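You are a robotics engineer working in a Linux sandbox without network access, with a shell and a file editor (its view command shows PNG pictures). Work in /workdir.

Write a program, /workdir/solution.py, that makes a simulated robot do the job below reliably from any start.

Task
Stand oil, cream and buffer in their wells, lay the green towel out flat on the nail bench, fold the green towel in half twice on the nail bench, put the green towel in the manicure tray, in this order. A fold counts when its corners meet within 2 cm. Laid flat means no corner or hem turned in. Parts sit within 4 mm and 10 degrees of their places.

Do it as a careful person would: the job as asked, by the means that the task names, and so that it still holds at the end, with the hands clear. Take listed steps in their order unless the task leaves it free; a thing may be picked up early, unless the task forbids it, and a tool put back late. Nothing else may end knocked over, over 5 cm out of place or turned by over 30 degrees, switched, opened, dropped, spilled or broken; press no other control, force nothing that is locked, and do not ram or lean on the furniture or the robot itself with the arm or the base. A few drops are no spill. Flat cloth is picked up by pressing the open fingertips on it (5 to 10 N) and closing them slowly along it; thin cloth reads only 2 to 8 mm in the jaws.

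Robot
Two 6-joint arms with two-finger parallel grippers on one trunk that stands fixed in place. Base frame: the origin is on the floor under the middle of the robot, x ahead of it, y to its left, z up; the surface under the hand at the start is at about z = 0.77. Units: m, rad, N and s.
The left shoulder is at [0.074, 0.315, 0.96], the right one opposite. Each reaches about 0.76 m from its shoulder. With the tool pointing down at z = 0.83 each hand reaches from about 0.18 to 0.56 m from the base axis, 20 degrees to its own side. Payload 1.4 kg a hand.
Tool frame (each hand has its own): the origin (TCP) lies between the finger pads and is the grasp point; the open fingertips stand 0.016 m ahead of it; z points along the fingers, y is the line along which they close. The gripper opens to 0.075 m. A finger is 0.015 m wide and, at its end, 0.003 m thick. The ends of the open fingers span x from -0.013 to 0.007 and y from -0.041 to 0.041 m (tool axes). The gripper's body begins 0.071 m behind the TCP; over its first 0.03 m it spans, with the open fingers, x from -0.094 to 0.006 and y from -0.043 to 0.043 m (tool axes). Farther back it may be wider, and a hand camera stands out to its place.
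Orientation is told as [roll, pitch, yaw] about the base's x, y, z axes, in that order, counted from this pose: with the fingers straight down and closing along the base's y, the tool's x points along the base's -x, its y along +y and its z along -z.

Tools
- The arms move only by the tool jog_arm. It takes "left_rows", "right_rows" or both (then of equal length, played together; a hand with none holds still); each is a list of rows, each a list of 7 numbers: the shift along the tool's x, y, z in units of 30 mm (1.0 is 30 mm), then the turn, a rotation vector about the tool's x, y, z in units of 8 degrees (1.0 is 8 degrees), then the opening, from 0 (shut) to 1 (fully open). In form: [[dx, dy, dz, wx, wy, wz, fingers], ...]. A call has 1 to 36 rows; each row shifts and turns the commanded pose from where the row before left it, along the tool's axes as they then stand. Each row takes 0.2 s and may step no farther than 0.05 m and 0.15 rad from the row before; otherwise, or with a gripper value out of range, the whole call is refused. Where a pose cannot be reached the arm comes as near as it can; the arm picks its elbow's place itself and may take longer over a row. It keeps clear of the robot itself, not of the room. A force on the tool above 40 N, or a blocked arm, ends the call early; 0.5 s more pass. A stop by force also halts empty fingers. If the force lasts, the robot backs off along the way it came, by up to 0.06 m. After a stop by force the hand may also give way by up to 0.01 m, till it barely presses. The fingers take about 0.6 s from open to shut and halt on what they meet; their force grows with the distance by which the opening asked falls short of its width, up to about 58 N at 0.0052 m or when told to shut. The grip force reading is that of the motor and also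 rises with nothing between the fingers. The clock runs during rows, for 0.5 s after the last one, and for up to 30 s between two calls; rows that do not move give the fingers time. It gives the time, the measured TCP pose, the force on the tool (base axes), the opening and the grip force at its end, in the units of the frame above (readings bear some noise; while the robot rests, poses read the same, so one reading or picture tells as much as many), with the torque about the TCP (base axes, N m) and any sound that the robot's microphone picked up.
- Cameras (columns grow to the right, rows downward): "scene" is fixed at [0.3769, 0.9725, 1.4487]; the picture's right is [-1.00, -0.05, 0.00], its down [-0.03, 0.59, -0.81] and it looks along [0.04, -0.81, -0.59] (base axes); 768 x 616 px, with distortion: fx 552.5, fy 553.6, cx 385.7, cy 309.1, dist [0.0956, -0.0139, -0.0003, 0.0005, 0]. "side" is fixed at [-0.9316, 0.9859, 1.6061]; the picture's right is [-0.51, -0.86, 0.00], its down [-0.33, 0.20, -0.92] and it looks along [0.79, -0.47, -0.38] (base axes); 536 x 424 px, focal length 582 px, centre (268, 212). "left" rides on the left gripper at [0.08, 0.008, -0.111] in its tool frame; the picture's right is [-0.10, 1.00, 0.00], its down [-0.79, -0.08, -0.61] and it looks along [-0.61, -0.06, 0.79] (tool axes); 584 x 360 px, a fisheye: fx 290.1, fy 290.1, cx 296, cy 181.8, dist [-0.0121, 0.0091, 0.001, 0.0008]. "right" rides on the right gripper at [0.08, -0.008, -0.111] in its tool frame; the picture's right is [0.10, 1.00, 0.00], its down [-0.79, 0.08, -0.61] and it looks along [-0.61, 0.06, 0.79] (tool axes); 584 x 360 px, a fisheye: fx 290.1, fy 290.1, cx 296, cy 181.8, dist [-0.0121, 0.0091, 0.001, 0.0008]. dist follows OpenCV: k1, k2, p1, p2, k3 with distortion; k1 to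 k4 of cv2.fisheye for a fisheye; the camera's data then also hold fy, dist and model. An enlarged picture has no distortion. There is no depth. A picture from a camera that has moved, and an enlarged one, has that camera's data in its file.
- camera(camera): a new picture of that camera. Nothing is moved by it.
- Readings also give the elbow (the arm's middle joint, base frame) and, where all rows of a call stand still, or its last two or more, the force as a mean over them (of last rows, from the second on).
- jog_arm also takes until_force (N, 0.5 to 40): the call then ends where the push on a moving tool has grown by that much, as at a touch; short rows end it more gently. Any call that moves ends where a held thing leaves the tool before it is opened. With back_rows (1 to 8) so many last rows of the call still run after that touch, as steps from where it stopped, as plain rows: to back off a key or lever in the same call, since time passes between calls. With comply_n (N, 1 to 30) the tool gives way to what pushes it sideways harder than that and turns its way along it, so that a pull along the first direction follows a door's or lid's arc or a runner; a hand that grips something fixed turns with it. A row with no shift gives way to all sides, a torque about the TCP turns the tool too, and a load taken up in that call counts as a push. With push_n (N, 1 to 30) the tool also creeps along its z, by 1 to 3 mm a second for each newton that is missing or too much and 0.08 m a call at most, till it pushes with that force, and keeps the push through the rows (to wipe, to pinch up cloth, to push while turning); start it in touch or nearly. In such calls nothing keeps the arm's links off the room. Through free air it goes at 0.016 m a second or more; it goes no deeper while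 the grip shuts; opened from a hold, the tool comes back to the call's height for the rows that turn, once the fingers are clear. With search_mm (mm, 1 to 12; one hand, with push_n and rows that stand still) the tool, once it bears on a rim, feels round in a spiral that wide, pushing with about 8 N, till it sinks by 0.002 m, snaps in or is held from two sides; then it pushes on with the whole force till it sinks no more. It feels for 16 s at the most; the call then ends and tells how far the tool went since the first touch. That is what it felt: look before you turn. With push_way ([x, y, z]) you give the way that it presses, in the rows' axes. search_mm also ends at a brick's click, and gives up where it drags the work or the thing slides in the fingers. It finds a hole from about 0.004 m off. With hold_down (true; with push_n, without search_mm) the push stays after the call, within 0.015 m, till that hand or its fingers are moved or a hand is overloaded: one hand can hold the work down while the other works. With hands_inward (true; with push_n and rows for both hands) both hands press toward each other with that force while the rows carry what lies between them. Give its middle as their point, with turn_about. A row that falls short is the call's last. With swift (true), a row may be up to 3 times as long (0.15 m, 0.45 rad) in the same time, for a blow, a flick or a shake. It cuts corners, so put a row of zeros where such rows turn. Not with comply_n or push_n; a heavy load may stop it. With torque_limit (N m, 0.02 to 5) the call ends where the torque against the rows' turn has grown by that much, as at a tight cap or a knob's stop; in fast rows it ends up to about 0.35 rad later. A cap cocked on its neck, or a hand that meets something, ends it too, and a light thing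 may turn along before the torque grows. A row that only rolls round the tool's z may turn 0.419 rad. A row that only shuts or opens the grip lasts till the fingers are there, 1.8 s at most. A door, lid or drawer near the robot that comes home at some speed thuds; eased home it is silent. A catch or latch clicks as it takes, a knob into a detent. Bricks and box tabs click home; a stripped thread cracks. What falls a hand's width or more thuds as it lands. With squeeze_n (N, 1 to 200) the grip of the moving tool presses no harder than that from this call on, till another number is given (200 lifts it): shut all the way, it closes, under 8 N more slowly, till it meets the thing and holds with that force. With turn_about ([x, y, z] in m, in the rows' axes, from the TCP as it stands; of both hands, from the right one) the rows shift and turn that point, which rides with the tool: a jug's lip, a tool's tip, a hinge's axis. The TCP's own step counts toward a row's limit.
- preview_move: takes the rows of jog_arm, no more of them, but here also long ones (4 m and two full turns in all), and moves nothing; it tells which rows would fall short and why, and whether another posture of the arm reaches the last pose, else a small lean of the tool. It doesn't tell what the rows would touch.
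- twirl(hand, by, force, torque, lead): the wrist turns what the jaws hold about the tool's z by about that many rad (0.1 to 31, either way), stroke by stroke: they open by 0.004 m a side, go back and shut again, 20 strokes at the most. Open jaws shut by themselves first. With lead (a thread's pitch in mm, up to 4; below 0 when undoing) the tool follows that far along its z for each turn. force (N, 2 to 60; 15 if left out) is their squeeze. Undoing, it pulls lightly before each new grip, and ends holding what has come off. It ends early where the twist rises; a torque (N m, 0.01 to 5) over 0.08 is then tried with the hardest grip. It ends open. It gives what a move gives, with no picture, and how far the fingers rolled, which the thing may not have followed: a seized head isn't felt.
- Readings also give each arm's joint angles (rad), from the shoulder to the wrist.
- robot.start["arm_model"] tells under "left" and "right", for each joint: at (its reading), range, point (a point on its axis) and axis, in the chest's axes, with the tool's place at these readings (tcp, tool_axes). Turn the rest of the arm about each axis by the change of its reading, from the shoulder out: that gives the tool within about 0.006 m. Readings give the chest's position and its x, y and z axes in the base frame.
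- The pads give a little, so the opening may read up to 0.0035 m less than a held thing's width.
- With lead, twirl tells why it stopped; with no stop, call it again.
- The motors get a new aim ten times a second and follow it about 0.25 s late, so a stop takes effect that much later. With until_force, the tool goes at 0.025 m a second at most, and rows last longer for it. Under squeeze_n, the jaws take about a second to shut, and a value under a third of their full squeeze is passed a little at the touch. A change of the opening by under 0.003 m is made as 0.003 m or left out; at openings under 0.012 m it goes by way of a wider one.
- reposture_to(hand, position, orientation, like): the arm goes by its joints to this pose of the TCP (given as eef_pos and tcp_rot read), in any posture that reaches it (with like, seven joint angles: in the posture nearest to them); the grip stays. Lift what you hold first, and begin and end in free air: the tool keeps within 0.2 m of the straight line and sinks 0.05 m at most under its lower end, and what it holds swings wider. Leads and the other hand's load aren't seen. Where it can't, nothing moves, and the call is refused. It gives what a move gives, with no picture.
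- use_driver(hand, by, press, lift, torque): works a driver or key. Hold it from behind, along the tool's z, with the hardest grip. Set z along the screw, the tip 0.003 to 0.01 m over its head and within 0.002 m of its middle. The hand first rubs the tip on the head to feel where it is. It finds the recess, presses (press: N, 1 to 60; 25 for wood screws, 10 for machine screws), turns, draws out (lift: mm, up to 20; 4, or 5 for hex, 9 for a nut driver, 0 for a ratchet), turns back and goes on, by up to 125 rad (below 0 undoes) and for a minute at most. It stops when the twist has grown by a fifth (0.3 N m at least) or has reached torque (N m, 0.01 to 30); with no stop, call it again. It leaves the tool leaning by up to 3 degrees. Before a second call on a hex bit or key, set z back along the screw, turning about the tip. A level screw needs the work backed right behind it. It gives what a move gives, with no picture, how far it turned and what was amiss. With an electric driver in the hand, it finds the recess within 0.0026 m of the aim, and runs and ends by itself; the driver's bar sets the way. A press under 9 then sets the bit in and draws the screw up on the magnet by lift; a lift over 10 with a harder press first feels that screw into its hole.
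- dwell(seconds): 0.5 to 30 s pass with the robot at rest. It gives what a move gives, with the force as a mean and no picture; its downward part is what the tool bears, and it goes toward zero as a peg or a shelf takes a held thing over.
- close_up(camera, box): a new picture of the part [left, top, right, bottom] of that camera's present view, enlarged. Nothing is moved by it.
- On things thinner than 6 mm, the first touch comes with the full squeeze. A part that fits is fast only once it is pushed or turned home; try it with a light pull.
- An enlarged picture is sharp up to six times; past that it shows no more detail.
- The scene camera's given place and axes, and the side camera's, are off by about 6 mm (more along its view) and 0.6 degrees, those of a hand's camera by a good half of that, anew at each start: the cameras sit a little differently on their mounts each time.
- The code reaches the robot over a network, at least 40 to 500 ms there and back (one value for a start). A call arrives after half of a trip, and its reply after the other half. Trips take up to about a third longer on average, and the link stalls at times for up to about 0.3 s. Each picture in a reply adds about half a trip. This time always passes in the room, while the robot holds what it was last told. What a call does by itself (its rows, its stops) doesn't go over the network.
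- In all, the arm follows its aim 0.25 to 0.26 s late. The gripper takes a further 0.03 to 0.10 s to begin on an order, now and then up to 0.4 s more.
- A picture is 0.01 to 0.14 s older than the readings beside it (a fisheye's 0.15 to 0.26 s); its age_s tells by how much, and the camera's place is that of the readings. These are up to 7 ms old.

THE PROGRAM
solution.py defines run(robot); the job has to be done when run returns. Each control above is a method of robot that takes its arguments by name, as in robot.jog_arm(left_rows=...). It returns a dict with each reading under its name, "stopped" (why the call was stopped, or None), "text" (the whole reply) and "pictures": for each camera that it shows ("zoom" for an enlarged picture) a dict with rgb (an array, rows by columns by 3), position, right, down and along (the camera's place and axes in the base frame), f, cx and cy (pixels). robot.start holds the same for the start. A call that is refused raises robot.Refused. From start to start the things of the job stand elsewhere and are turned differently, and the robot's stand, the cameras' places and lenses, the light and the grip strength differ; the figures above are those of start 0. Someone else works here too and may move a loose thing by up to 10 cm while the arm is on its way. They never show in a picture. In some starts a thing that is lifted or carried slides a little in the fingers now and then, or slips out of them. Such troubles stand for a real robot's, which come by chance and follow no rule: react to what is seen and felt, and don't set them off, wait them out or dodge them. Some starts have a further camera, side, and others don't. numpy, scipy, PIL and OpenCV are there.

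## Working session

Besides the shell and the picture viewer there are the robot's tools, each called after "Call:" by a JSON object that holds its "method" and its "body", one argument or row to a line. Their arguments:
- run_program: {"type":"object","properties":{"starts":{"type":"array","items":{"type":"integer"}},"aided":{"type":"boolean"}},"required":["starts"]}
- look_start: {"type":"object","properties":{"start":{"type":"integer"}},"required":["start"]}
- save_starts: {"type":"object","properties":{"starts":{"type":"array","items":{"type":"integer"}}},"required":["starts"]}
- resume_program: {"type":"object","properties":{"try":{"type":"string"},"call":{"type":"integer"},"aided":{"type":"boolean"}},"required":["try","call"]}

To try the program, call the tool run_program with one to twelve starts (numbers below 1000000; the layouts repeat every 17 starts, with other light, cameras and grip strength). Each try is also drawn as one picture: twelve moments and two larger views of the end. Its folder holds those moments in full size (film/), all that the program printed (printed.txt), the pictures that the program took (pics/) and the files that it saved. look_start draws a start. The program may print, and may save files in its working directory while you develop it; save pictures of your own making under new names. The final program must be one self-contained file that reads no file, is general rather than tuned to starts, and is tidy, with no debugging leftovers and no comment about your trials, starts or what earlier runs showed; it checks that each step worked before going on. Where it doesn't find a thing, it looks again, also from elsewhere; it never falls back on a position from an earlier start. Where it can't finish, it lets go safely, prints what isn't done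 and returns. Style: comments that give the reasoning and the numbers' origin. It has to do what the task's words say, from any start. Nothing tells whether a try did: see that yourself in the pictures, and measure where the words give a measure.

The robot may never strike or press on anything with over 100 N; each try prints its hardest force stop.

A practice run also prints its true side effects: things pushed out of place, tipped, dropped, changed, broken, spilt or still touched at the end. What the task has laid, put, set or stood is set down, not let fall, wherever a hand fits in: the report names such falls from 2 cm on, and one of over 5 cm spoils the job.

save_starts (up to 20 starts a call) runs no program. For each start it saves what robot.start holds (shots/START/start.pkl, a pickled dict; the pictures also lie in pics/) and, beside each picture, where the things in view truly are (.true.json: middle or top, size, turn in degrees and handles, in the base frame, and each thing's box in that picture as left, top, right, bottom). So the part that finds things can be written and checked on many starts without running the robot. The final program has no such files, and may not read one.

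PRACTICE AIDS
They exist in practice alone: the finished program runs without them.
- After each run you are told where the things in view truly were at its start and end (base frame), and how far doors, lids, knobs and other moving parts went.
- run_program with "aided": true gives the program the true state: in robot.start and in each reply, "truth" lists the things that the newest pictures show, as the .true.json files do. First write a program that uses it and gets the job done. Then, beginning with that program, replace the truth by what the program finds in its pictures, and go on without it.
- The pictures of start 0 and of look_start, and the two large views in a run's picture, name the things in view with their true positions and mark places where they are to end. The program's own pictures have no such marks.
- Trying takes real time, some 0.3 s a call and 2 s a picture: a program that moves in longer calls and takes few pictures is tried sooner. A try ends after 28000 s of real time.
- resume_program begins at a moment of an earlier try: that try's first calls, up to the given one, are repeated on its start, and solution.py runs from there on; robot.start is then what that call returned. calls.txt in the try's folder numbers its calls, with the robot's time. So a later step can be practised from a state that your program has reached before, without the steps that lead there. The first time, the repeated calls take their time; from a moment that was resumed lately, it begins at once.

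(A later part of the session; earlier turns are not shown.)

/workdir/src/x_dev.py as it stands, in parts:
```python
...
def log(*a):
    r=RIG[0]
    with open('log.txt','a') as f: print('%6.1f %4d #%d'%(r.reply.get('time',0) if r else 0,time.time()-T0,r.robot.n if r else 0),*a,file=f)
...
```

```bash
cd /workdir && cat > lg.py <<'E'
import sys,re,glob
def short(l):
    l=re.sub(r'np\.(float|int)64\((.*?)\)',r'\2',l.rstrip()); l=re.sub(r'array\((.*?)\)',r'\1',l)
    if not FULL: l=re.sub(r'\[\[.*?\]\] ','',l)
    l=re.sub(r' +',' ',l); return l
FULL='-f' in sys.argv
a=[x for x in sys.argv[1:] if x!='-f']
pat=a[2] if len(a)>2 else '.'
for s in a[1].split(','):
  for f in sorted(glob.glob('runs/%s_start%s/log.txt'%(a[0],s))):
    print('==',f[5:-8])
    for l in open(f):
        if re.search(pat,l): l=short(l).split(' ',3 if l[0]==' ' else 2); print(l[1] if l[0]=='' else l[0],l[-1][:170])
E
python3 lg.py 009 '*' 'corner|took|TROUB|stretched|stopped|opened|flat' | cut -c1-110
```

```text
== 009_start0
55.2 #27 took [('right', 10.5)] open 0.26 top 0.839
74.2 #35 corner right [ 505.5 -152. ] moved [-6.8 -3. ] true off 13.5 pinch off [ 4. -22.]
83.0 #41 took [('right', 0.0)] open 0.22 top 0.847
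84.3 #43 corner right [ 508.5 -153.5] moved [-3.8 -4.5] true off 12.3 pinch off [ 2. -22.]
95.5 #50 took [('right', 0.0)] open 0.22 top 0.847
96.8 #52 corner right [ 509.3 -150.5] moved [-3. -1.5] true off 11.2 pinch off [ 2. -23.]
112.6 #59 took [('right', 2.7)] open 0.20 top 0.848
130.1 #65 corner left [575.1 98. ] moved [-0.4 2.9] true off 11.1 pinch off [ -3. -14.]
150.7 #71 took [('left', 3.7)] open 0.54 top 0.801
158.2 #76 stretched 437.1 open 0.19 top 1.032
170.1 #84 corner right [321. -74.] moved [0. 3.] true off 22.5 pinch off [21. -1.]
178.9 #90 stopped: stopped in row 3 (right hand): the held thing left the tool; the commanded pose is now the 
182.8 #93 took [('right', 3.5)] open 0.56 top 0.822
189.4 #97 stretched 366.6 open 0.23 top 1.072
196.9 #101 opened open 0.37 top 0.814
208.3 #105 corner left [491. 232.] moved [0. 1.5] true off 33.0 pinch off [ 13. -17.]
208.3 #106 corner right [ 409.5 -145. ] moved [-6. 22.] true off 24.6 pinch off [13. 12.]
222.2 #115 took [('left', 3.2), ('right', 2.7)] open 0.34 top 0.816
241.1 #121 flat open 0.38 top 0.812
245.0 #123 checkpoint flat
== 009_start1
57.1 #28 took [('right', 11.5)] open 0.23 top 0.848
77.4 #36 corner right [ 419.3 -246.5] moved [-0.7 1.5] true off 3.7 pinch off [ 3. -23.]
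91.6 #42 stopped: stopped in row 3 (right hand): the held thing left the tool; the commanded pose is now the m
91.6 #42 took [('right', 0.0)] open 0.31 top 0.827
92.9 #44 corner right [ 417.8 -246.5] moved [-2.2 1.5] true off 2.6 pinch off [ 3. -23.]
106.9 #50 took [('right', 5.3)] open 0.31 top 0.826
124.7 #56 corner left [486.4 -48.9] moved [-1.5 -1.5] true off 10.8 pinch off [ -3. -21.]
134.4 #63 took [('left', 0.0)] open 0.51 top 0.811
135.8 #65 corner left [492. -48.5] moved [ 4.1 -1.1] true off 11.0 pinch off [ -5. -22.]
145.8 #72 took [('left', 0.0)] open 0.51 top 0.811
147.2 #74 corner left [498. -48.5] moved [10.1 -1.1] true off 8.8 pinch off [ -7. -22.]
158.1 #81 took [('left', 3.1)] open 0.49 top 0.828
165.8 #86 stretched 445.1 open 0.29 top 1.035
178.8 #94 corner right [ 342. -224.] moved [ 1.1 -0.4] true off 21.9 pinch off [11. 7.]
191.7 #99 took [('right', 4.2)] open 0.53 top 0.822
199.5 #104 stretched 361.4 open 0.23 top 1.077
212.4 #108 opened open 0.38 top 0.808
224.6 #112 corner left [519. 88.7] moved [-1.1 4.5] true off 0.3 pinch off [ 8. -21.]
224.6 #113 corner right [ 414.6 -338. ] moved [ 0.6 35.2] true off 7.4 pinch off [15. 28.]
240.7 #121 took [('left', 4.5), ('right', 5.9)] open 0.36 top 0.823
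263.6 #126 flat open 0.57 top 0.796
268.6 #128 checkpoint flat
== 009_start10
61.2 #28 took [('right', 7.5)] open 0.20 top 0.853
90.5 #36 corner right [ 525.8 -153.5] moved [-3. 1.5] true off 6.7 pinch off [ 2. -23.]
105.9 #43 took [('right', 0.0)] open 0.37 top 0.821
107.3 #45 corner right [ 529.5 -144.5] moved [ 0.8 10.5] true off 1.6 pinch off [ 2. -24.]
117.2 #52 took [('right', 0.0)] open 0.37 top 0.820
118.5 #54 corner right [ 528. -141.5] moved [-0.7 13.5] true off 3.9 pinch off [ 2. -24.]
128.5 #60 took [('right', 0.0)] open 0.37 top 0.818
128.5 #60 TROUBLE the towel does not come up in the fingers
== 009_start11
60.0 #28 took [('right', 3.5)] open 0.22 top 0.847
79.1 #36 corner right [570. 1.] moved [7.5 7.5] true off 10.2 pinch off [ 4. -23.]
88.1 #42 took [('right', 0.0)] open 0.43 top 0.810
89.4 #44 corner right [569.3 2.5] moved [6.7 9. ] true off 8.3 pinch off [ 5. -22.]
102.1 #49 took [('right', 0.0)] open 0.43 top 0.810
103.3 #51 corner right [569.3 1. ] moved [6.7 7.5] true off 7.5 pinch off [ 7. -21.]
117.3 #58 took [('right', 3.1)] open 0.44 top 0.814
134.2 #64 corner left [514.5 38.5] moved [ 1.1 -5.6] true off 15.7 pinch off [ 4. -8.]
143.5 #71 took [('left', 4.3)] open 0.51 top 0.819
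146.4 #72 stopped: stopped in row 12 (right hand): the held thing left the tool; the commanded pose is now the
146.4 #72 TROUBLE the towel slipped from the fingers
== 009_start12
21.7 #12 took [('right', 6.2)] open 0.23 top 0.845
21.7 #12 TROUBLE a place is out of the right arm's reach
== 009_start14
67.0 #26 took [('right', 11.2)] open 0.25 top 0.847
94.2 #32 TROUBLE the right hand finds no pinch there
== 009_start15
17.3 #10 stopped: stopped in row 3 (right hand): the held thing left the tool; the commanded pose is now the m
21.8 #13 took [('right', 9.7)] open 0.27 top 0.835
42.1 #21 corner right [ 423. -302.] moved [ 2.2 10.5] true off 14.4 pinch off [ 0. -22.]
61.2 #26 took [('right', 2.5)] open 0.23 top 0.842
80.8 #32 corner left [487.5 -41. ] moved [5.2 0. ] true off 53.0 pinch off [ -8. -19.]
98.3 #39 took [('left', 3.7)] open 0.53 top 0.823
106.3 #44 stretched 441.5 open 0.30 top 1.020
119.5 #52 corner right [ 292.5 -215.8] moved [-4.5 0. ] true off 5.9 pinch off [23. 6.]
133.0 #57 took [('right', 5.3)] open 0.52 top 0.816
141.2 #62 stretched 356.8 open 0.26 top 1.069
159.7 #66 opened open 0.41 top 0.812
164.6 #67 stopped: stopped in row 21 (left hand): the arm was blocked (forearm on something outside); the comm
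170.4 #70 corner left [399.3 -11. ] moved [27.6 12.7] true off 31.0 pinch off [ 6. -4.]
170.4 #71 TROUBLE the towel is no longer under the right hand
== 009_start2
21.6 #12 took [('right', 14.3)] open 0.22 top 0.851
42.3 #20 corner right [ 485.3 -123.5] moved [0.7 4.5] true off 8.8 pinch off [ 5. -22.]
55.6 #27 took [('right', 3.4)] open 0.34 top 0.835
74.7 #33 corner left [523.5 91. ] moved [ 6.9 -0.8] true off 11.2 pinch off [ -6. -20.]
94.2 #40 took [('left', 3.9)] open 0.42 top 0.817
102.7 #45 stretched 440.5 open 0.26 top 1.035
116.4 #53 corner right [294. -50.] moved [ 0. -0.7] true off 7.3 pinch off [19. -9.]
133.2 #59 took [('right', 0.0)] open 0.59 top 0.816
134.7 #61 corner right [289.5 -43.3] moved [-4.5 6. ] true off 8.4 pinch off [ 21. -10.]
144.8 #66 took [('right', 0.0)] open 0.59 top 0.816
146.3 #68 corner right [285. -38.] moved [-9. 11.2] true off 6.3 pinch off [ 20. -11.]
161.3 #73 stopped: stopped in row 4 (right hand): the held thing left the tool; the commanded pose is now the 
161.3 #73 took [('right', 0.0)] open 0.59 top 0.816
161.3 #73 TROUBLE the towel does not come up in the fingers
== 009_start3
52.4 #28 took [('right', 11.2)] open 0.23 top 0.850
71.4 #36 corner right [ 515.3 -272. ] moved [-3.8 1.5] true off 8.4 pinch off [ 0. -23.]
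86.5 #44 took [('right', 5.4)] open 0.33 top 0.825
104.7 #50 TROUBLE the left hand finds no pinch there
== 009_start4
25.8 #11 took [('right', 7.5)] open 0.26 top 0.833
46.0 #19 corner right [ 438. -230.] moved [-1.5 3. ] true off 1.4 pinch off [ 3. -23.]
61.8 #26 took [('right', 4.5)] open 0.37 top 0.819
81.7 #32 corner left [501. -84.5] moved [-1.5 -4.5] true off 8.1 pinch off [ -5. -22.]
93.5 #39 took [('left', 1.5)] open 0.43 top 0.816
100.2 #43 stretched 414.5 open 0.18 top 1.043
114.0 #51 corner right [ 379.3 -296.3] moved [ 1.4 -17.4] true off 72.7 pinch off [7. 3.]
128.5 #57 took [('right', 4.0)] open 0.63 top 0.813
135.3 #61 stretched 367.9 open 0.23 top 1.085
144.3 #65 opened open 0.44 top 0.813
157.7 #69 corner left [443. -8.] moved [ -5.5 -15. ] true off 64.9 pinch off [ 12. -14.]
157.7 #70 corner right [ 420.5 -267.5] moved [ 2.4 -2.2] true off 19.7 pinch off [16. 3.]
174.3 #77 took [('left', 4.0), ('right', 5.0)] open 0.43 top 0.827
195.6 #88 flat open 0.50 top 0.800
201.3 #90 checkpoint flat
== 009_start7
19.2 #12 took [('right', 8.5)] open 0.22 top 0.843
37.5 #20 corner right [488.1 -98.9] moved [2.9 2.3] true off 9.5 pinch off [ 2. -21.]
47.3 #27 took [('right', 3.4)] open 0.35 top 0.822
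64.7 #33 corner left [442.5 28. ] moved [-3. -3.] true off 71.7 pinch off [-11. -9.]
74.4 #40 took [('left', 0.0)] open 0.42 top 0.799
75.6 #42 corner left [453. 31.] moved [7.5 0. ] true off 69.3 pinch off [-8. -9.]
84.5 #48 stopped: stopped in row 4 (left hand): the held thing left the tool; the commanded pose is now the me
84.5 #48 took [('left', 0.0)] open 0.42 top 0.799
85.9 #50 corner left [456. 31.] moved [10.5 0. ] true off 73.3 pinch off [-11. -9.]
92.7 #55 took [('left', 0.0)] open 0.42 top 0.800
92.7 #55 TROUBLE the towel does not come up in the fingers
== 009_start8
20.1 #12 took [('right', 11.8)] open 0.23 top 0.856
39.8 #20 corner right [ 443.3 -123.5] moved [-1.5 1.5] true off 2.5 pinch off [ 7. -22.]
50.5 #28 took [('right', 0.0)] open 0.48 top 0.821
51.8 #30 corner right [ 438.8 -123.5] moved [-6. 1.5] true off 2.6 pinch off [ 8. -21.]
66.8 #37 took [('right', 0.0)] open 0.50 top 0.821
68.1 #39 corner right [ 435.8 -114.5] moved [-9. 10.5] true off 2.8 pinch off [ 8. -22.]
82.4 #45 stopped: stopped in row 4 (right hand): the held thing left the tool; the commanded pose is now the m
82.4 #45 took [('right', 0.0)] open 0.50 top 0.822
82.4 #45 TROUBLE the towel does not come up in the fingers
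```

```bash
cd /workdir; ls; ls src; wc -l src/*
```

```text
an1.py
an2.py
an3.py
an4.py
an5.py
an6.py
build.sh
cache
fake.py
fit1.pkl
lg.py
pics
runs
shots
showsn.py
solution.py
src
start0
tools.py
v
a_head.py
b_arm.py
c_rig.py
d_view.py
e_tray.py
f_cal.py
h_cloth.py
i_pinch.py
j_spread.py
x_arm.py
x_dev.py
x_exp.py
x_lib.py
x_run.py
x_vis.py
   72 src/a_head.py
  175 src/b_arm.py
  174 src/c_rig.py
  111 src/d_view.py
  150 src/e_tray.py
   45 src/f_cal.py
   45 src/h_cloth.py
  153 src/i_pinch.py
  107 src/j_spread.py
   20 src/x_arm.py
   89 src/x_dev.py
   39 src/x_exp.py
   52 src/x_lib.py
   16 src/x_run.py
   77 src/x_vis.py
 1325 total
```

```bash
cd /workdir; cat src/a_head.py src/b_arm.py src/c_rig.py
```

```text
"""Stand oil, cream and buffer in their wells; lay the green towel flat, fold it twice, put it in the tray."""
import itertools

import cv2
import numpy as np
from scipy import ndimage
from scipy.optimize import least_squares
from scipy.spatial.transform import Rotation

BENCH_Z = 0.77      # the task's height of the bench; the calibration makes it exact
UP = np.array([0.0, 0.0, 1.0])
DOWN = np.diag([-1.0, 1.0, -1.0])   # the tool's axes at roll = pitch = yaw = 0
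TIP = np.array([0.0, 0.0, 0.016])   # the fingertips, in the tool's axes
HANDS = ("left", "right")


class Trouble(Exception):
    """A step cannot be completed."""


def unit(v):
    v = np.asarray(v, float)
    return v / (np.linalg.norm(v, axis=-1, keepdims=True) + 1e-12)


def wrap(angle, period=2 * np.pi):
    return (angle + period / 2) % period - period / 2


def rot_x(a):
    c, s = np.cos(a), np.sin(a)
    return np.array([[1, 0, 0], [0, c, -s], [0, s, c]])


def rot_y(a):
    c, s = np.cos(a), np.sin(a)
    return np.array([[c, 0, s], [0, 1, 0], [-s, 0, c]])


def rot_z(a):
    c, s = np.cos(a), np.sin(a)
    return np.array([[c, -s, 0], [s, c, 0], [0, 0, 1]])


def rot_vec(w):
    return Rotation.from_rotvec(w).as_matrix()


def vec_of(R):
    return Rotation.from_matrix(R).as_rotvec()


def aim(yaw=0.0, lean=0.0, roll=0.0):
    """Tool axes: rolled about the fingers' own line, leant away from the camera's side, then yawed."""
    return rot_z(yaw) @ rot_y(-lean) @ rot_z(roll) @ DOWN


def at(xy, z):
    return np.array([xy[0], xy[1], z], float)


def heading(v):
    return np.arctan2(v[1], v[0])


def way(angle):
    return np.array([np.cos(angle), np.sin(angle)])


def dist(a, b):
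    return float(np.linalg.norm(np.asarray(a, float) - np.asarray(b, float)))


# ---------------------------------------------------------------------------------------------- arms

class Chain:
    """Closed-form kinematics of one arm, with its sizes taken from the robot's own arm model.

    The joints are a turret, three parallel pitch joints, a side tilt and a roll whose axis meets the tilt's.
    Angles count from: arm plane ahead, upper arm upright, each link in line with the one before it.
    """

    USED = [0, 1, 3, 4, 5, 6]   # the model lists a seventh joint that does not move

    def __init__(self, model, chest):
        point = np.array(model["point"])[self.USED] + chest
        axis = unit(np.array(model["axis"])[self.USED])
        tcp, R = np.array(model["tcp"]) + chest, np.array(model["tool_axes"]).T
        wrist = point[5] + axis[5] * np.dot(point[4] - point[5], axis[5])
        self.base = at(point[0], point[1][2])
        self.ahead = dist(point[1][:2], point[0][:2])
        self.links = [dist(point[1], point[2]), dist(point[2], point[3]), dist(point[3], wrist)]
        self.tcp = R.T @ (tcp - wrist)
        q = self.solve(tcp, R)
        self.sign = np.sign(np.sum(self.jacobian(q)[3:].T * axis, axis=1))
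        self.zero = q - self.sign * np.array(model["at"])[self.USED]
        self.low, self.high = np.sort(self.sign[:, None] * np.array(model["range"])[self.USED]
                                      + self.zero[:, None], axis=1).T

    def angles(self, readings):
        return self.sign * np.array(readings)[self.USED] + self.zero

    def frames(self, q):
        """The joints' points from the turret to the wrist, and the axes of the last link and of the tool."""
        turret = rot_z(q[0])
        points = [self.base, self.base + turret[:, 0] * self.ahead]
        for length, pitch in zip(self.links, np.cumsum(q[1:4])):
            link = turret @ rot_y(pitch)
            points.append(points[-1] + link[:, 2] * length)
        return points, link, link @ rot_x(q[4]) @ rot_z(q[5])

    def pose(self, q):
        points, _, R = self.frames(q)
        return points[-1] + R @ self.tcp, R

    def jacobian(self, q):
        points, link, R = self.frames(q)
        axes = np.array([UP, link[:, 1], link[:, 1], link[:, 1], link[:, 0], R[:, 2]])
        levers = points[-1] + R @ self.tcp - np.array(points + points[-1:])
        return np.vstack([np.cross(axes, levers).T, axes.T])

    def solve(self, p, R):
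        """Elbow-up angles for a pose; beyond the reach the elbow's angle comes out negative."""
        wrist = p - R @ self.tcp - self.base
        turret = heading(wrist)
        M = rot_z(-turret) @ R
        pitch = np.arctan2(M[0, 2], M[2, 2]) % (2 * np.pi)
        N = rot_y(-pitch) @ M
        a, b, c = self.links
        x = np.hypot(wrist[0], wrist[1]) - self.ahead - c * np.sin(pitch)
        z = wrist[2] - c * np.cos(pitch)
        cos_elbow = (x * x + z * z - a * a - b * b) / (2 * a * b)
        elbow = np.arccos(max(cos_elbow, -1.0)) if cos_elbow <= 1 else 1 - cos_elbow
        shoulder = np.arctan2(x, z) - np.arctan2(b * np.sin(elbow), a + b * np.cos(elbow))
        return np.array([turret, shoulder, elbow, wrap(pitch - shoulder - elbow),
                         np.arctan2(-N[1, 2], N[2, 2]), np.arctan2(-N[0, 1], N[0, 0])])


def hand_blocks(gap):
    """Corners (tool axes) of convex blocks round each finger, the body, the wrist and the camera.

    Sizes are the task's, with the fingers' taper and the camera's box taken from pictures.
    """
    finger = np.array([[0.007, 0, 0.016], [-0.013, 0, 0.016], [0.007, 0.004, 0.016], [-0.013, 0.004, 0.016],
                       [0, 0, -0.071], [-0.085, 0, -0.071], [-0.005, 0.03, -0.06], [-0.08, 0.03, -0.06]])
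    boxes = [((0.006, -0.094), (-0.046, 0.046), (-0.071, -0.101)), ((-0.008, -0.08), (-0.036, 0.036), (-0.101, -0.2)),
             ((0.07, 0.092), (-0.018, 0.018), (-0.101, -0.123))]
    return ([(finger + [0, gap / 2, 0]) * [1, side, 1] for side in (-1, 1)]
            + [np.array(list(itertools.product(*box))) for box in boxes])


class Arm:
    """One arm: what it reads, where it truly is, and what it was last told.

    The readings differ from the truth by an offset in each joint and a shift of the whole arm, both found by
    calibrate(). Friction makes each joint rest a little behind its command, on the side it came from.
    """

    PLAY = np.array([5, 17, 18, 14, 12, 11]) * 1e-3     # rad: measured lag of each joint behind its command
    SAG = np.array([0, 2, -5, 2, 0, 0]) * 1e-3          # rad: the part of that lag that gravity gives
    MARGIN = np.array([0.1, 0.1, 0.1, 0.05, 0.1, 0.06])  # rad kept from the joints' ends, room for the lead
    STRAIGHT = 0.25                                     # rad: a straighter elbow is too near the singularity

    def __init__(self, name, start):
        self.name = name
        self.side = 1 if name == "left" else -1
        self.chain = Chain(start["arm_model"][name], np.array(start["chest position"]))
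        self.offset, self.shift = np.zeros(6), np.zeros(3)
        self.mount_turn, self.mount_shift = np.zeros(3), np.zeros(3)
        self.read(start)
        self.command = self.q.copy()
        self.grip = min(self.gap / 0.075, 1.0)

    def read(self, reply):
        self.reading = (np.array(reply[self.name + "_eef_pos"]),
                        Rotation.from_euler("xyz", reply[self.name + "_tcp_rot"]).as_matrix() @ DOWN)
        self.q = self.chain.angles(reply[self.name + "_joint angles"])
        p, R = self.chain.pose(self.q)
        # The pose is read with more digits than the angles, so it refines them.
        miss = np.r_[self.reading[0] - p, 0.2 * vec_of(self.reading[1] @ R.T)]
        J = self.chain.jacobian(self.q) * np.array([1, 1, 1, 0.2, 0.2, 0.2])[:, None]
        self.q = self.q + np.linalg.solve(J.T @ J + 0.002 * np.eye(6), J.T @ miss)
        self.gap = reply[self.name + "_opening"]
        self.force = np.array(reply[self.name + "_contact_force"])

    def pose(self, q=None):
        """The true pose of the TCP."""
        p, R = self.chain.pose((self.q if q is None else q) + self.offset)
        return p + self.shift, R

    def solve(self, p, R):
        """The readings at which the TCP truly has this pose."""
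        return self.chain.solve(np.asarray(p) - self.shift, R) - self.offset

    def room(self, p, R):
        """How far (rad) the pose keeps the nearest joint from its limit; negative if it is out of reach."""
        q = self.solve(p, R)
        return min(np.min(q - self.chain.low - self.MARGIN), np.min(self.chain.high - self.MARGIN - q),
                   q[2] - self.STRAIGHT)

    def outward(self, p):
        """The heading from the turret to a point: the yaw at which the arm reaches farthest."""
        return heading(np.asarray(p)[:2] - self.chain.base[:2])

    def least_lean(self, p, yaw, least=0.0, most=1.6):
        """The smallest lean at which the tool reaches p with this yaw, or None."""
        for lean in np.arange(least, most + 1e-6, 0.025):
            if self.room(p, aim(yaw, lean)) > 0.02:
                return lean
        return None

    def tool_at(self, p, yaw=None, least=0.0):
        """Tool axes that reach p, as upright as may be; the yaw gives way toward the arm's line if it must."""
        out = self.outward(p)
        for share in (1, 0.8, 0.6, 0.4, 0.2, 0):
            turned = out + (0 if yaw is None else share * wrap(yaw - out))
            lean = self.least_lean(p, turned, least)
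            if lean is not None:
                return aim(turned, lean)
        raise Trouble("a place is out of the %s arm's reach" % self.name)

    def yaw(self):
        return heading(self.pose()[1][:, 1]) - np.pi / 2

    def tip(self):
        p, R = self.pose()
        return p + R @ TIP

    def lead(self, path):
        """Commands for a path of angles: each joint is told to run ahead by its play, the way it moves."""
        ahead = np.clip(self.command - self.q - self.SAG, -1.4 * self.PLAY, 1.4 * self.PLAY)
        before, commands = self.q, []
        for q in path:
            step = q - before
            goal = np.sign(step) * np.maximum(0.85 * self.PLAY, np.sign(step) * ahead)
            ahead = ahead + np.clip(goal - ahead, -8 * abs(step), 8 * abs(step))
            commands.append(self.limited(q + ahead + self.SAG))
            before = q
        return commands

    def limited(self, q):
        return np.clip(q, np.maximum(self.chain.low + 0.015, [-9, -9, 0.12, -9, -9, -9]), self.chain.high - 0.015)

    def row(self, q0, q1, grip):
        (p0, R0), (p1, R1) = self.chain.pose(q0), self.chain.pose(q1)
        return [*(R0.T @ (p1 - p0) / 0.03).tolist(), *(np.degrees(vec_of(R0.T @ R1)) / 8).tolist(), float(grip)]


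class Rig:
    """Both arms and the cameras, in true base coordinates."""

    ROW_TIME = 0.2

    def __init__(self, robot):
        self.robot = robot
        self.left, self.right = self.arms = [Arm(name, robot.start) for name in HANDS]
        self.scene_turn, self.scene_shift = np.zeros(3), np.zeros(3)
        self.scene_frame = View(robot.start["pictures"]["scene"])
        self.reply = robot.start

    def other(self, arm):
        return self.right if arm is self.left else self.left

    def take(self, reply):
        self.reply = reply
        for arm in self.arms:
            arm.read(reply)

    def play(self, commands, grips=None, **options):
        """Send joint commands, one per row. Returns None, or why the call ended early."""
        count = max(len(c) for c in commands.values())
        plan = {arm: [arm.command] + list(c) + [c[-1]] * (count - len(c)) for arm, c in commands.items()}
        rows = {arm: [] for arm in plan}
        ends = []
        for k in range(count):
            # A row may be 0.05 m and 0.15 rad long; both hands' rows are split alike to stay in step.
            whole = [arm.row(qs[k], qs[k + 1], 0) for arm, qs in plan.items()]
            parts = int(max(max(np.linalg.norm(r[:3]) * 0.03 / 0.047, np.linalg.norm(r[3:6]) * 8 / 8.2)
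                            for r in whole)) + 1
            for part in range(parts):
                ends.append({arm: qs[k] + (qs[k + 1] - qs[k]) * (part + 1) / parts for arm, qs in plan.items()})
                for arm, qs in plan.items():
                    grip = grips[arm][k] if grips and arm in grips else arm.grip
                    rows[arm].append(arm.row(qs[k] + (qs[k + 1] - qs[k]) * part / parts, ends[-1][arm], grip))
        for first in range(0, len(ends), 36):
            last = min(first + 36, len(ends))
            self.take(self.robot.jog_arm(**{arm.name + "_rows": r[first:last] for arm, r in rows.items()}, **options))
            short = [value for key, value in self.reply.items() if "out of reach" in key]
            for arm in plan:
                arm.command, arm.grip = ends[last - 1][arm], rows[arm][last - 1][6]
            if self.reply["stopped"] or short:
                # The robot has put the command back to about where the tool is.
                for arm in plan:
                    arm.command = arm.q + arm.SAG
                log("stopped:", self.reply["stopped"] or short)
                return self.reply["stopped"] or short[0]
        return None

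    def follow(self, paths, rest=1, free=True, **options):
        """Run paths of joint angles, one set per row, with the lead that cancels friction."""
        commands = {arm: arm.lead(list(path) + [path[-1]] * rest) for arm, path in paths.items()}
        before = {arm: arm.q for arm in paths}
        stopped = self.play(commands, **options)
        if free and not stopped:
            for arm, path in paths.items():
                # A joint that ended in a clear move rests one play behind its command. That tells where the
                # command really is, which stops and pushes change without saying by how much.
                step = path[-1] - ([before[arm]] + list(path))[max(len(path) - 3, 0)]
                likely = arm.q + arm.SAG + np.sign(step) * arm.PLAY
                arm.command = arm.command + 0.6 * (abs(step) > 0.02) * (likely - arm.command)
        return stopped

    def move(self, goals, speed=0.2, joints=False, **options):
        """Move to a pose (position, axes), or through a list of poses, for each arm in goals, in step."""
        goals = {arm: [arm.pose()] + (goal if isinstance(goal, list) else [goal]) for arm, goal in goals.items()}
        legs = max(len(g) for g in goals.values()) - 1
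        goals = {arm: g + [g[-1]] * (legs + 1 - len(g)) for arm, g in goals.items()}
        lengths = [max(max(dist(g[k][0], g[k + 1][0]), 0.3 * np.linalg.norm(vec_of(g[k][1].T @ g[k + 1][1])))
                       for g in goals.values()) + 1e-6 for k in range(legs)]
        marks = np.r_[0, np.cumsum(lengths)]
        count = int(np.ceil(marks[-1] / (speed * self.ROW_TIME)))
        paths = {arm: [] for arm in goals}
        for s in np.interp(np.linspace(0, marks[-1], count + 1)[1:], marks, np.arange(legs + 1)):
            k = min(int(s), legs - 1)
            for arm, g in goals.items():
                (p0, R0), (p1, R1), t = g[k], g[k + 1], s - k
                if joints:
                    q = (1 - t) * arm.solve(p0, R0) + t * arm.solve(p1, R1)
                else:
                    q = arm.solve((1 - t) * np.asarray(p0) + t * np.asarray(p1), R0 @ rot_vec(t * vec_of(R0.T @ R1)))
                paths[arm].append(q)
        for arm, path in paths.items():
            beyond = max(np.abs(arm.limited(q) - q).max() for q in path)
            if beyond > 0.06:
                raise Trouble("a pose is out of the %s arm's reach" % arm.name)
            paths[arm] = [arm.limited(q) for q in path]
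        return self.follow(paths, **options)

    def settle(self, goals, within=0.002, tries=4):
        """Repeat small corrections until each tool is within this distance of its goal."""
        for _ in range(tries):
            off = {arm: goal for arm, goal in goals.items() if dist(arm.pose()[0], goal[0]) > within}
            if not off or self.move(off, speed=0.1):
                return

    def fingers(self, openings, rows=1, **options):
        """Set the fingers (1 is fully open) over so many rows, without moving."""
        return self.play({arm: [arm.command] * rows for arm in openings},
                         {arm: np.linspace(arm.grip, to, rows + 1)[1:] for arm, to in openings.items()}, **options)

    def park(self, *arms):
        """Swing the arms out to the sides, behind the bench's front edge, where they hide nothing."""
        goals = {}
        for arm in arms or self.arms:
            goal = np.array([0.2, 0.53 * arm.side, 1.02]), aim(0.9 * arm.side, 0.25)
            if dist(arm.pose()[0], goal[0]) > 0.03:
                goals[arm] = goal
        if goals:
            self.travel(goals)

    def travel(self, goals, height=0.97, **options):
        """Go to far poses by way of a height that clears everything on the bench in front of the mirror."""
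        paths = {}
        for arm, (p1, R1) in goals.items():
            p0, R0 = arm.pose()
            paths[arm] = [self.raised(arm, p0, R0, height), self.raised(arm, p1, R1, height), (p1, R1)]
        return self.move(paths, joints=True, speed=0.22, **options)

    @staticmethod
    def raised(arm, p, R, height):
        """The pose lifted to a height; leant outward and drawn in as far as the arm needs to get there."""
        if p[2] >= height:
            return p, R
        out = at(unit((p - arm.chain.base)[:2]), 0)
        for more in np.linspace(0, 1, 21):
            for back in np.linspace(0, 0.1 * more, 3):
                pose = at(p, height) - back * out, rot_vec(more * np.cross(out, UP)) @ R
                if arm.room(*pose) > 0:
                    return pose
        return p, R

    def look(self, arm=None, at_points=None):
        """A picture from an arm's camera or the scene camera, enlarged to these points if some are given."""
        name = arm.name if arm else "scene"
        if at_points is None:
            picture = self.robot.camera(camera=name)["pictures"][name]
        else:
            frame = self.placed(self.scene_frame.copy(), None) if arm is None else self.hand_frame(arm)
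            uv, size = frame.project(at_points), np.array(frame.rgb.shape[1::-1])
            low, high = np.clip(uv.min(0), 0, size - 60), np.clip(uv.max(0), 60, size)
            box = [int(low[0]), int(low[1]), int(high[0]), int(high[1])]
            picture = self.robot.close_up(camera=name, box=box)["pictures"]["zoom"]
        return self.placed(View(picture), arm)

    def hand_frame(self, arm):
        """The view that the arm's camera has now, without taking a picture."""
        start = self.robot.start
        view = View(start["pictures"][arm.name])
        p, R = Arm(arm.name, start).reading
        view.p, view.R = arm.reading[0] + arm.reading[1] @ R.T @ (view.p - p), arm.reading[1] @ R.T @ view.R
        return self.placed(view, arm)

    def placed(self, view, arm):
        """Put a picture's camera where the calibration says it truly is."""
        view.arm = arm
        if arm is None:
            view.given = view.p, view.R
        else:
            p, R = arm.reading
            view.q, view.given = arm.q, (R.T @ (view.p - p), R.T @ view.R)
        view.p, view.R = self.camera_pose(view)
        view.hands = [(a.pose(), a.gap) for a in self.arms]
        return view

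    def camera_pose(self, view):
        p, R = view.given
        if view.arm is None:
            return p + self.scene_shift, rot_vec(self.scene_turn) @ R
        tcp, axes = view.arm.pose(view.q)
        return tcp + axes @ (p + view.arm.mount_shift), axes @ rot_vec(view.arm.mount_turn) @ R
```

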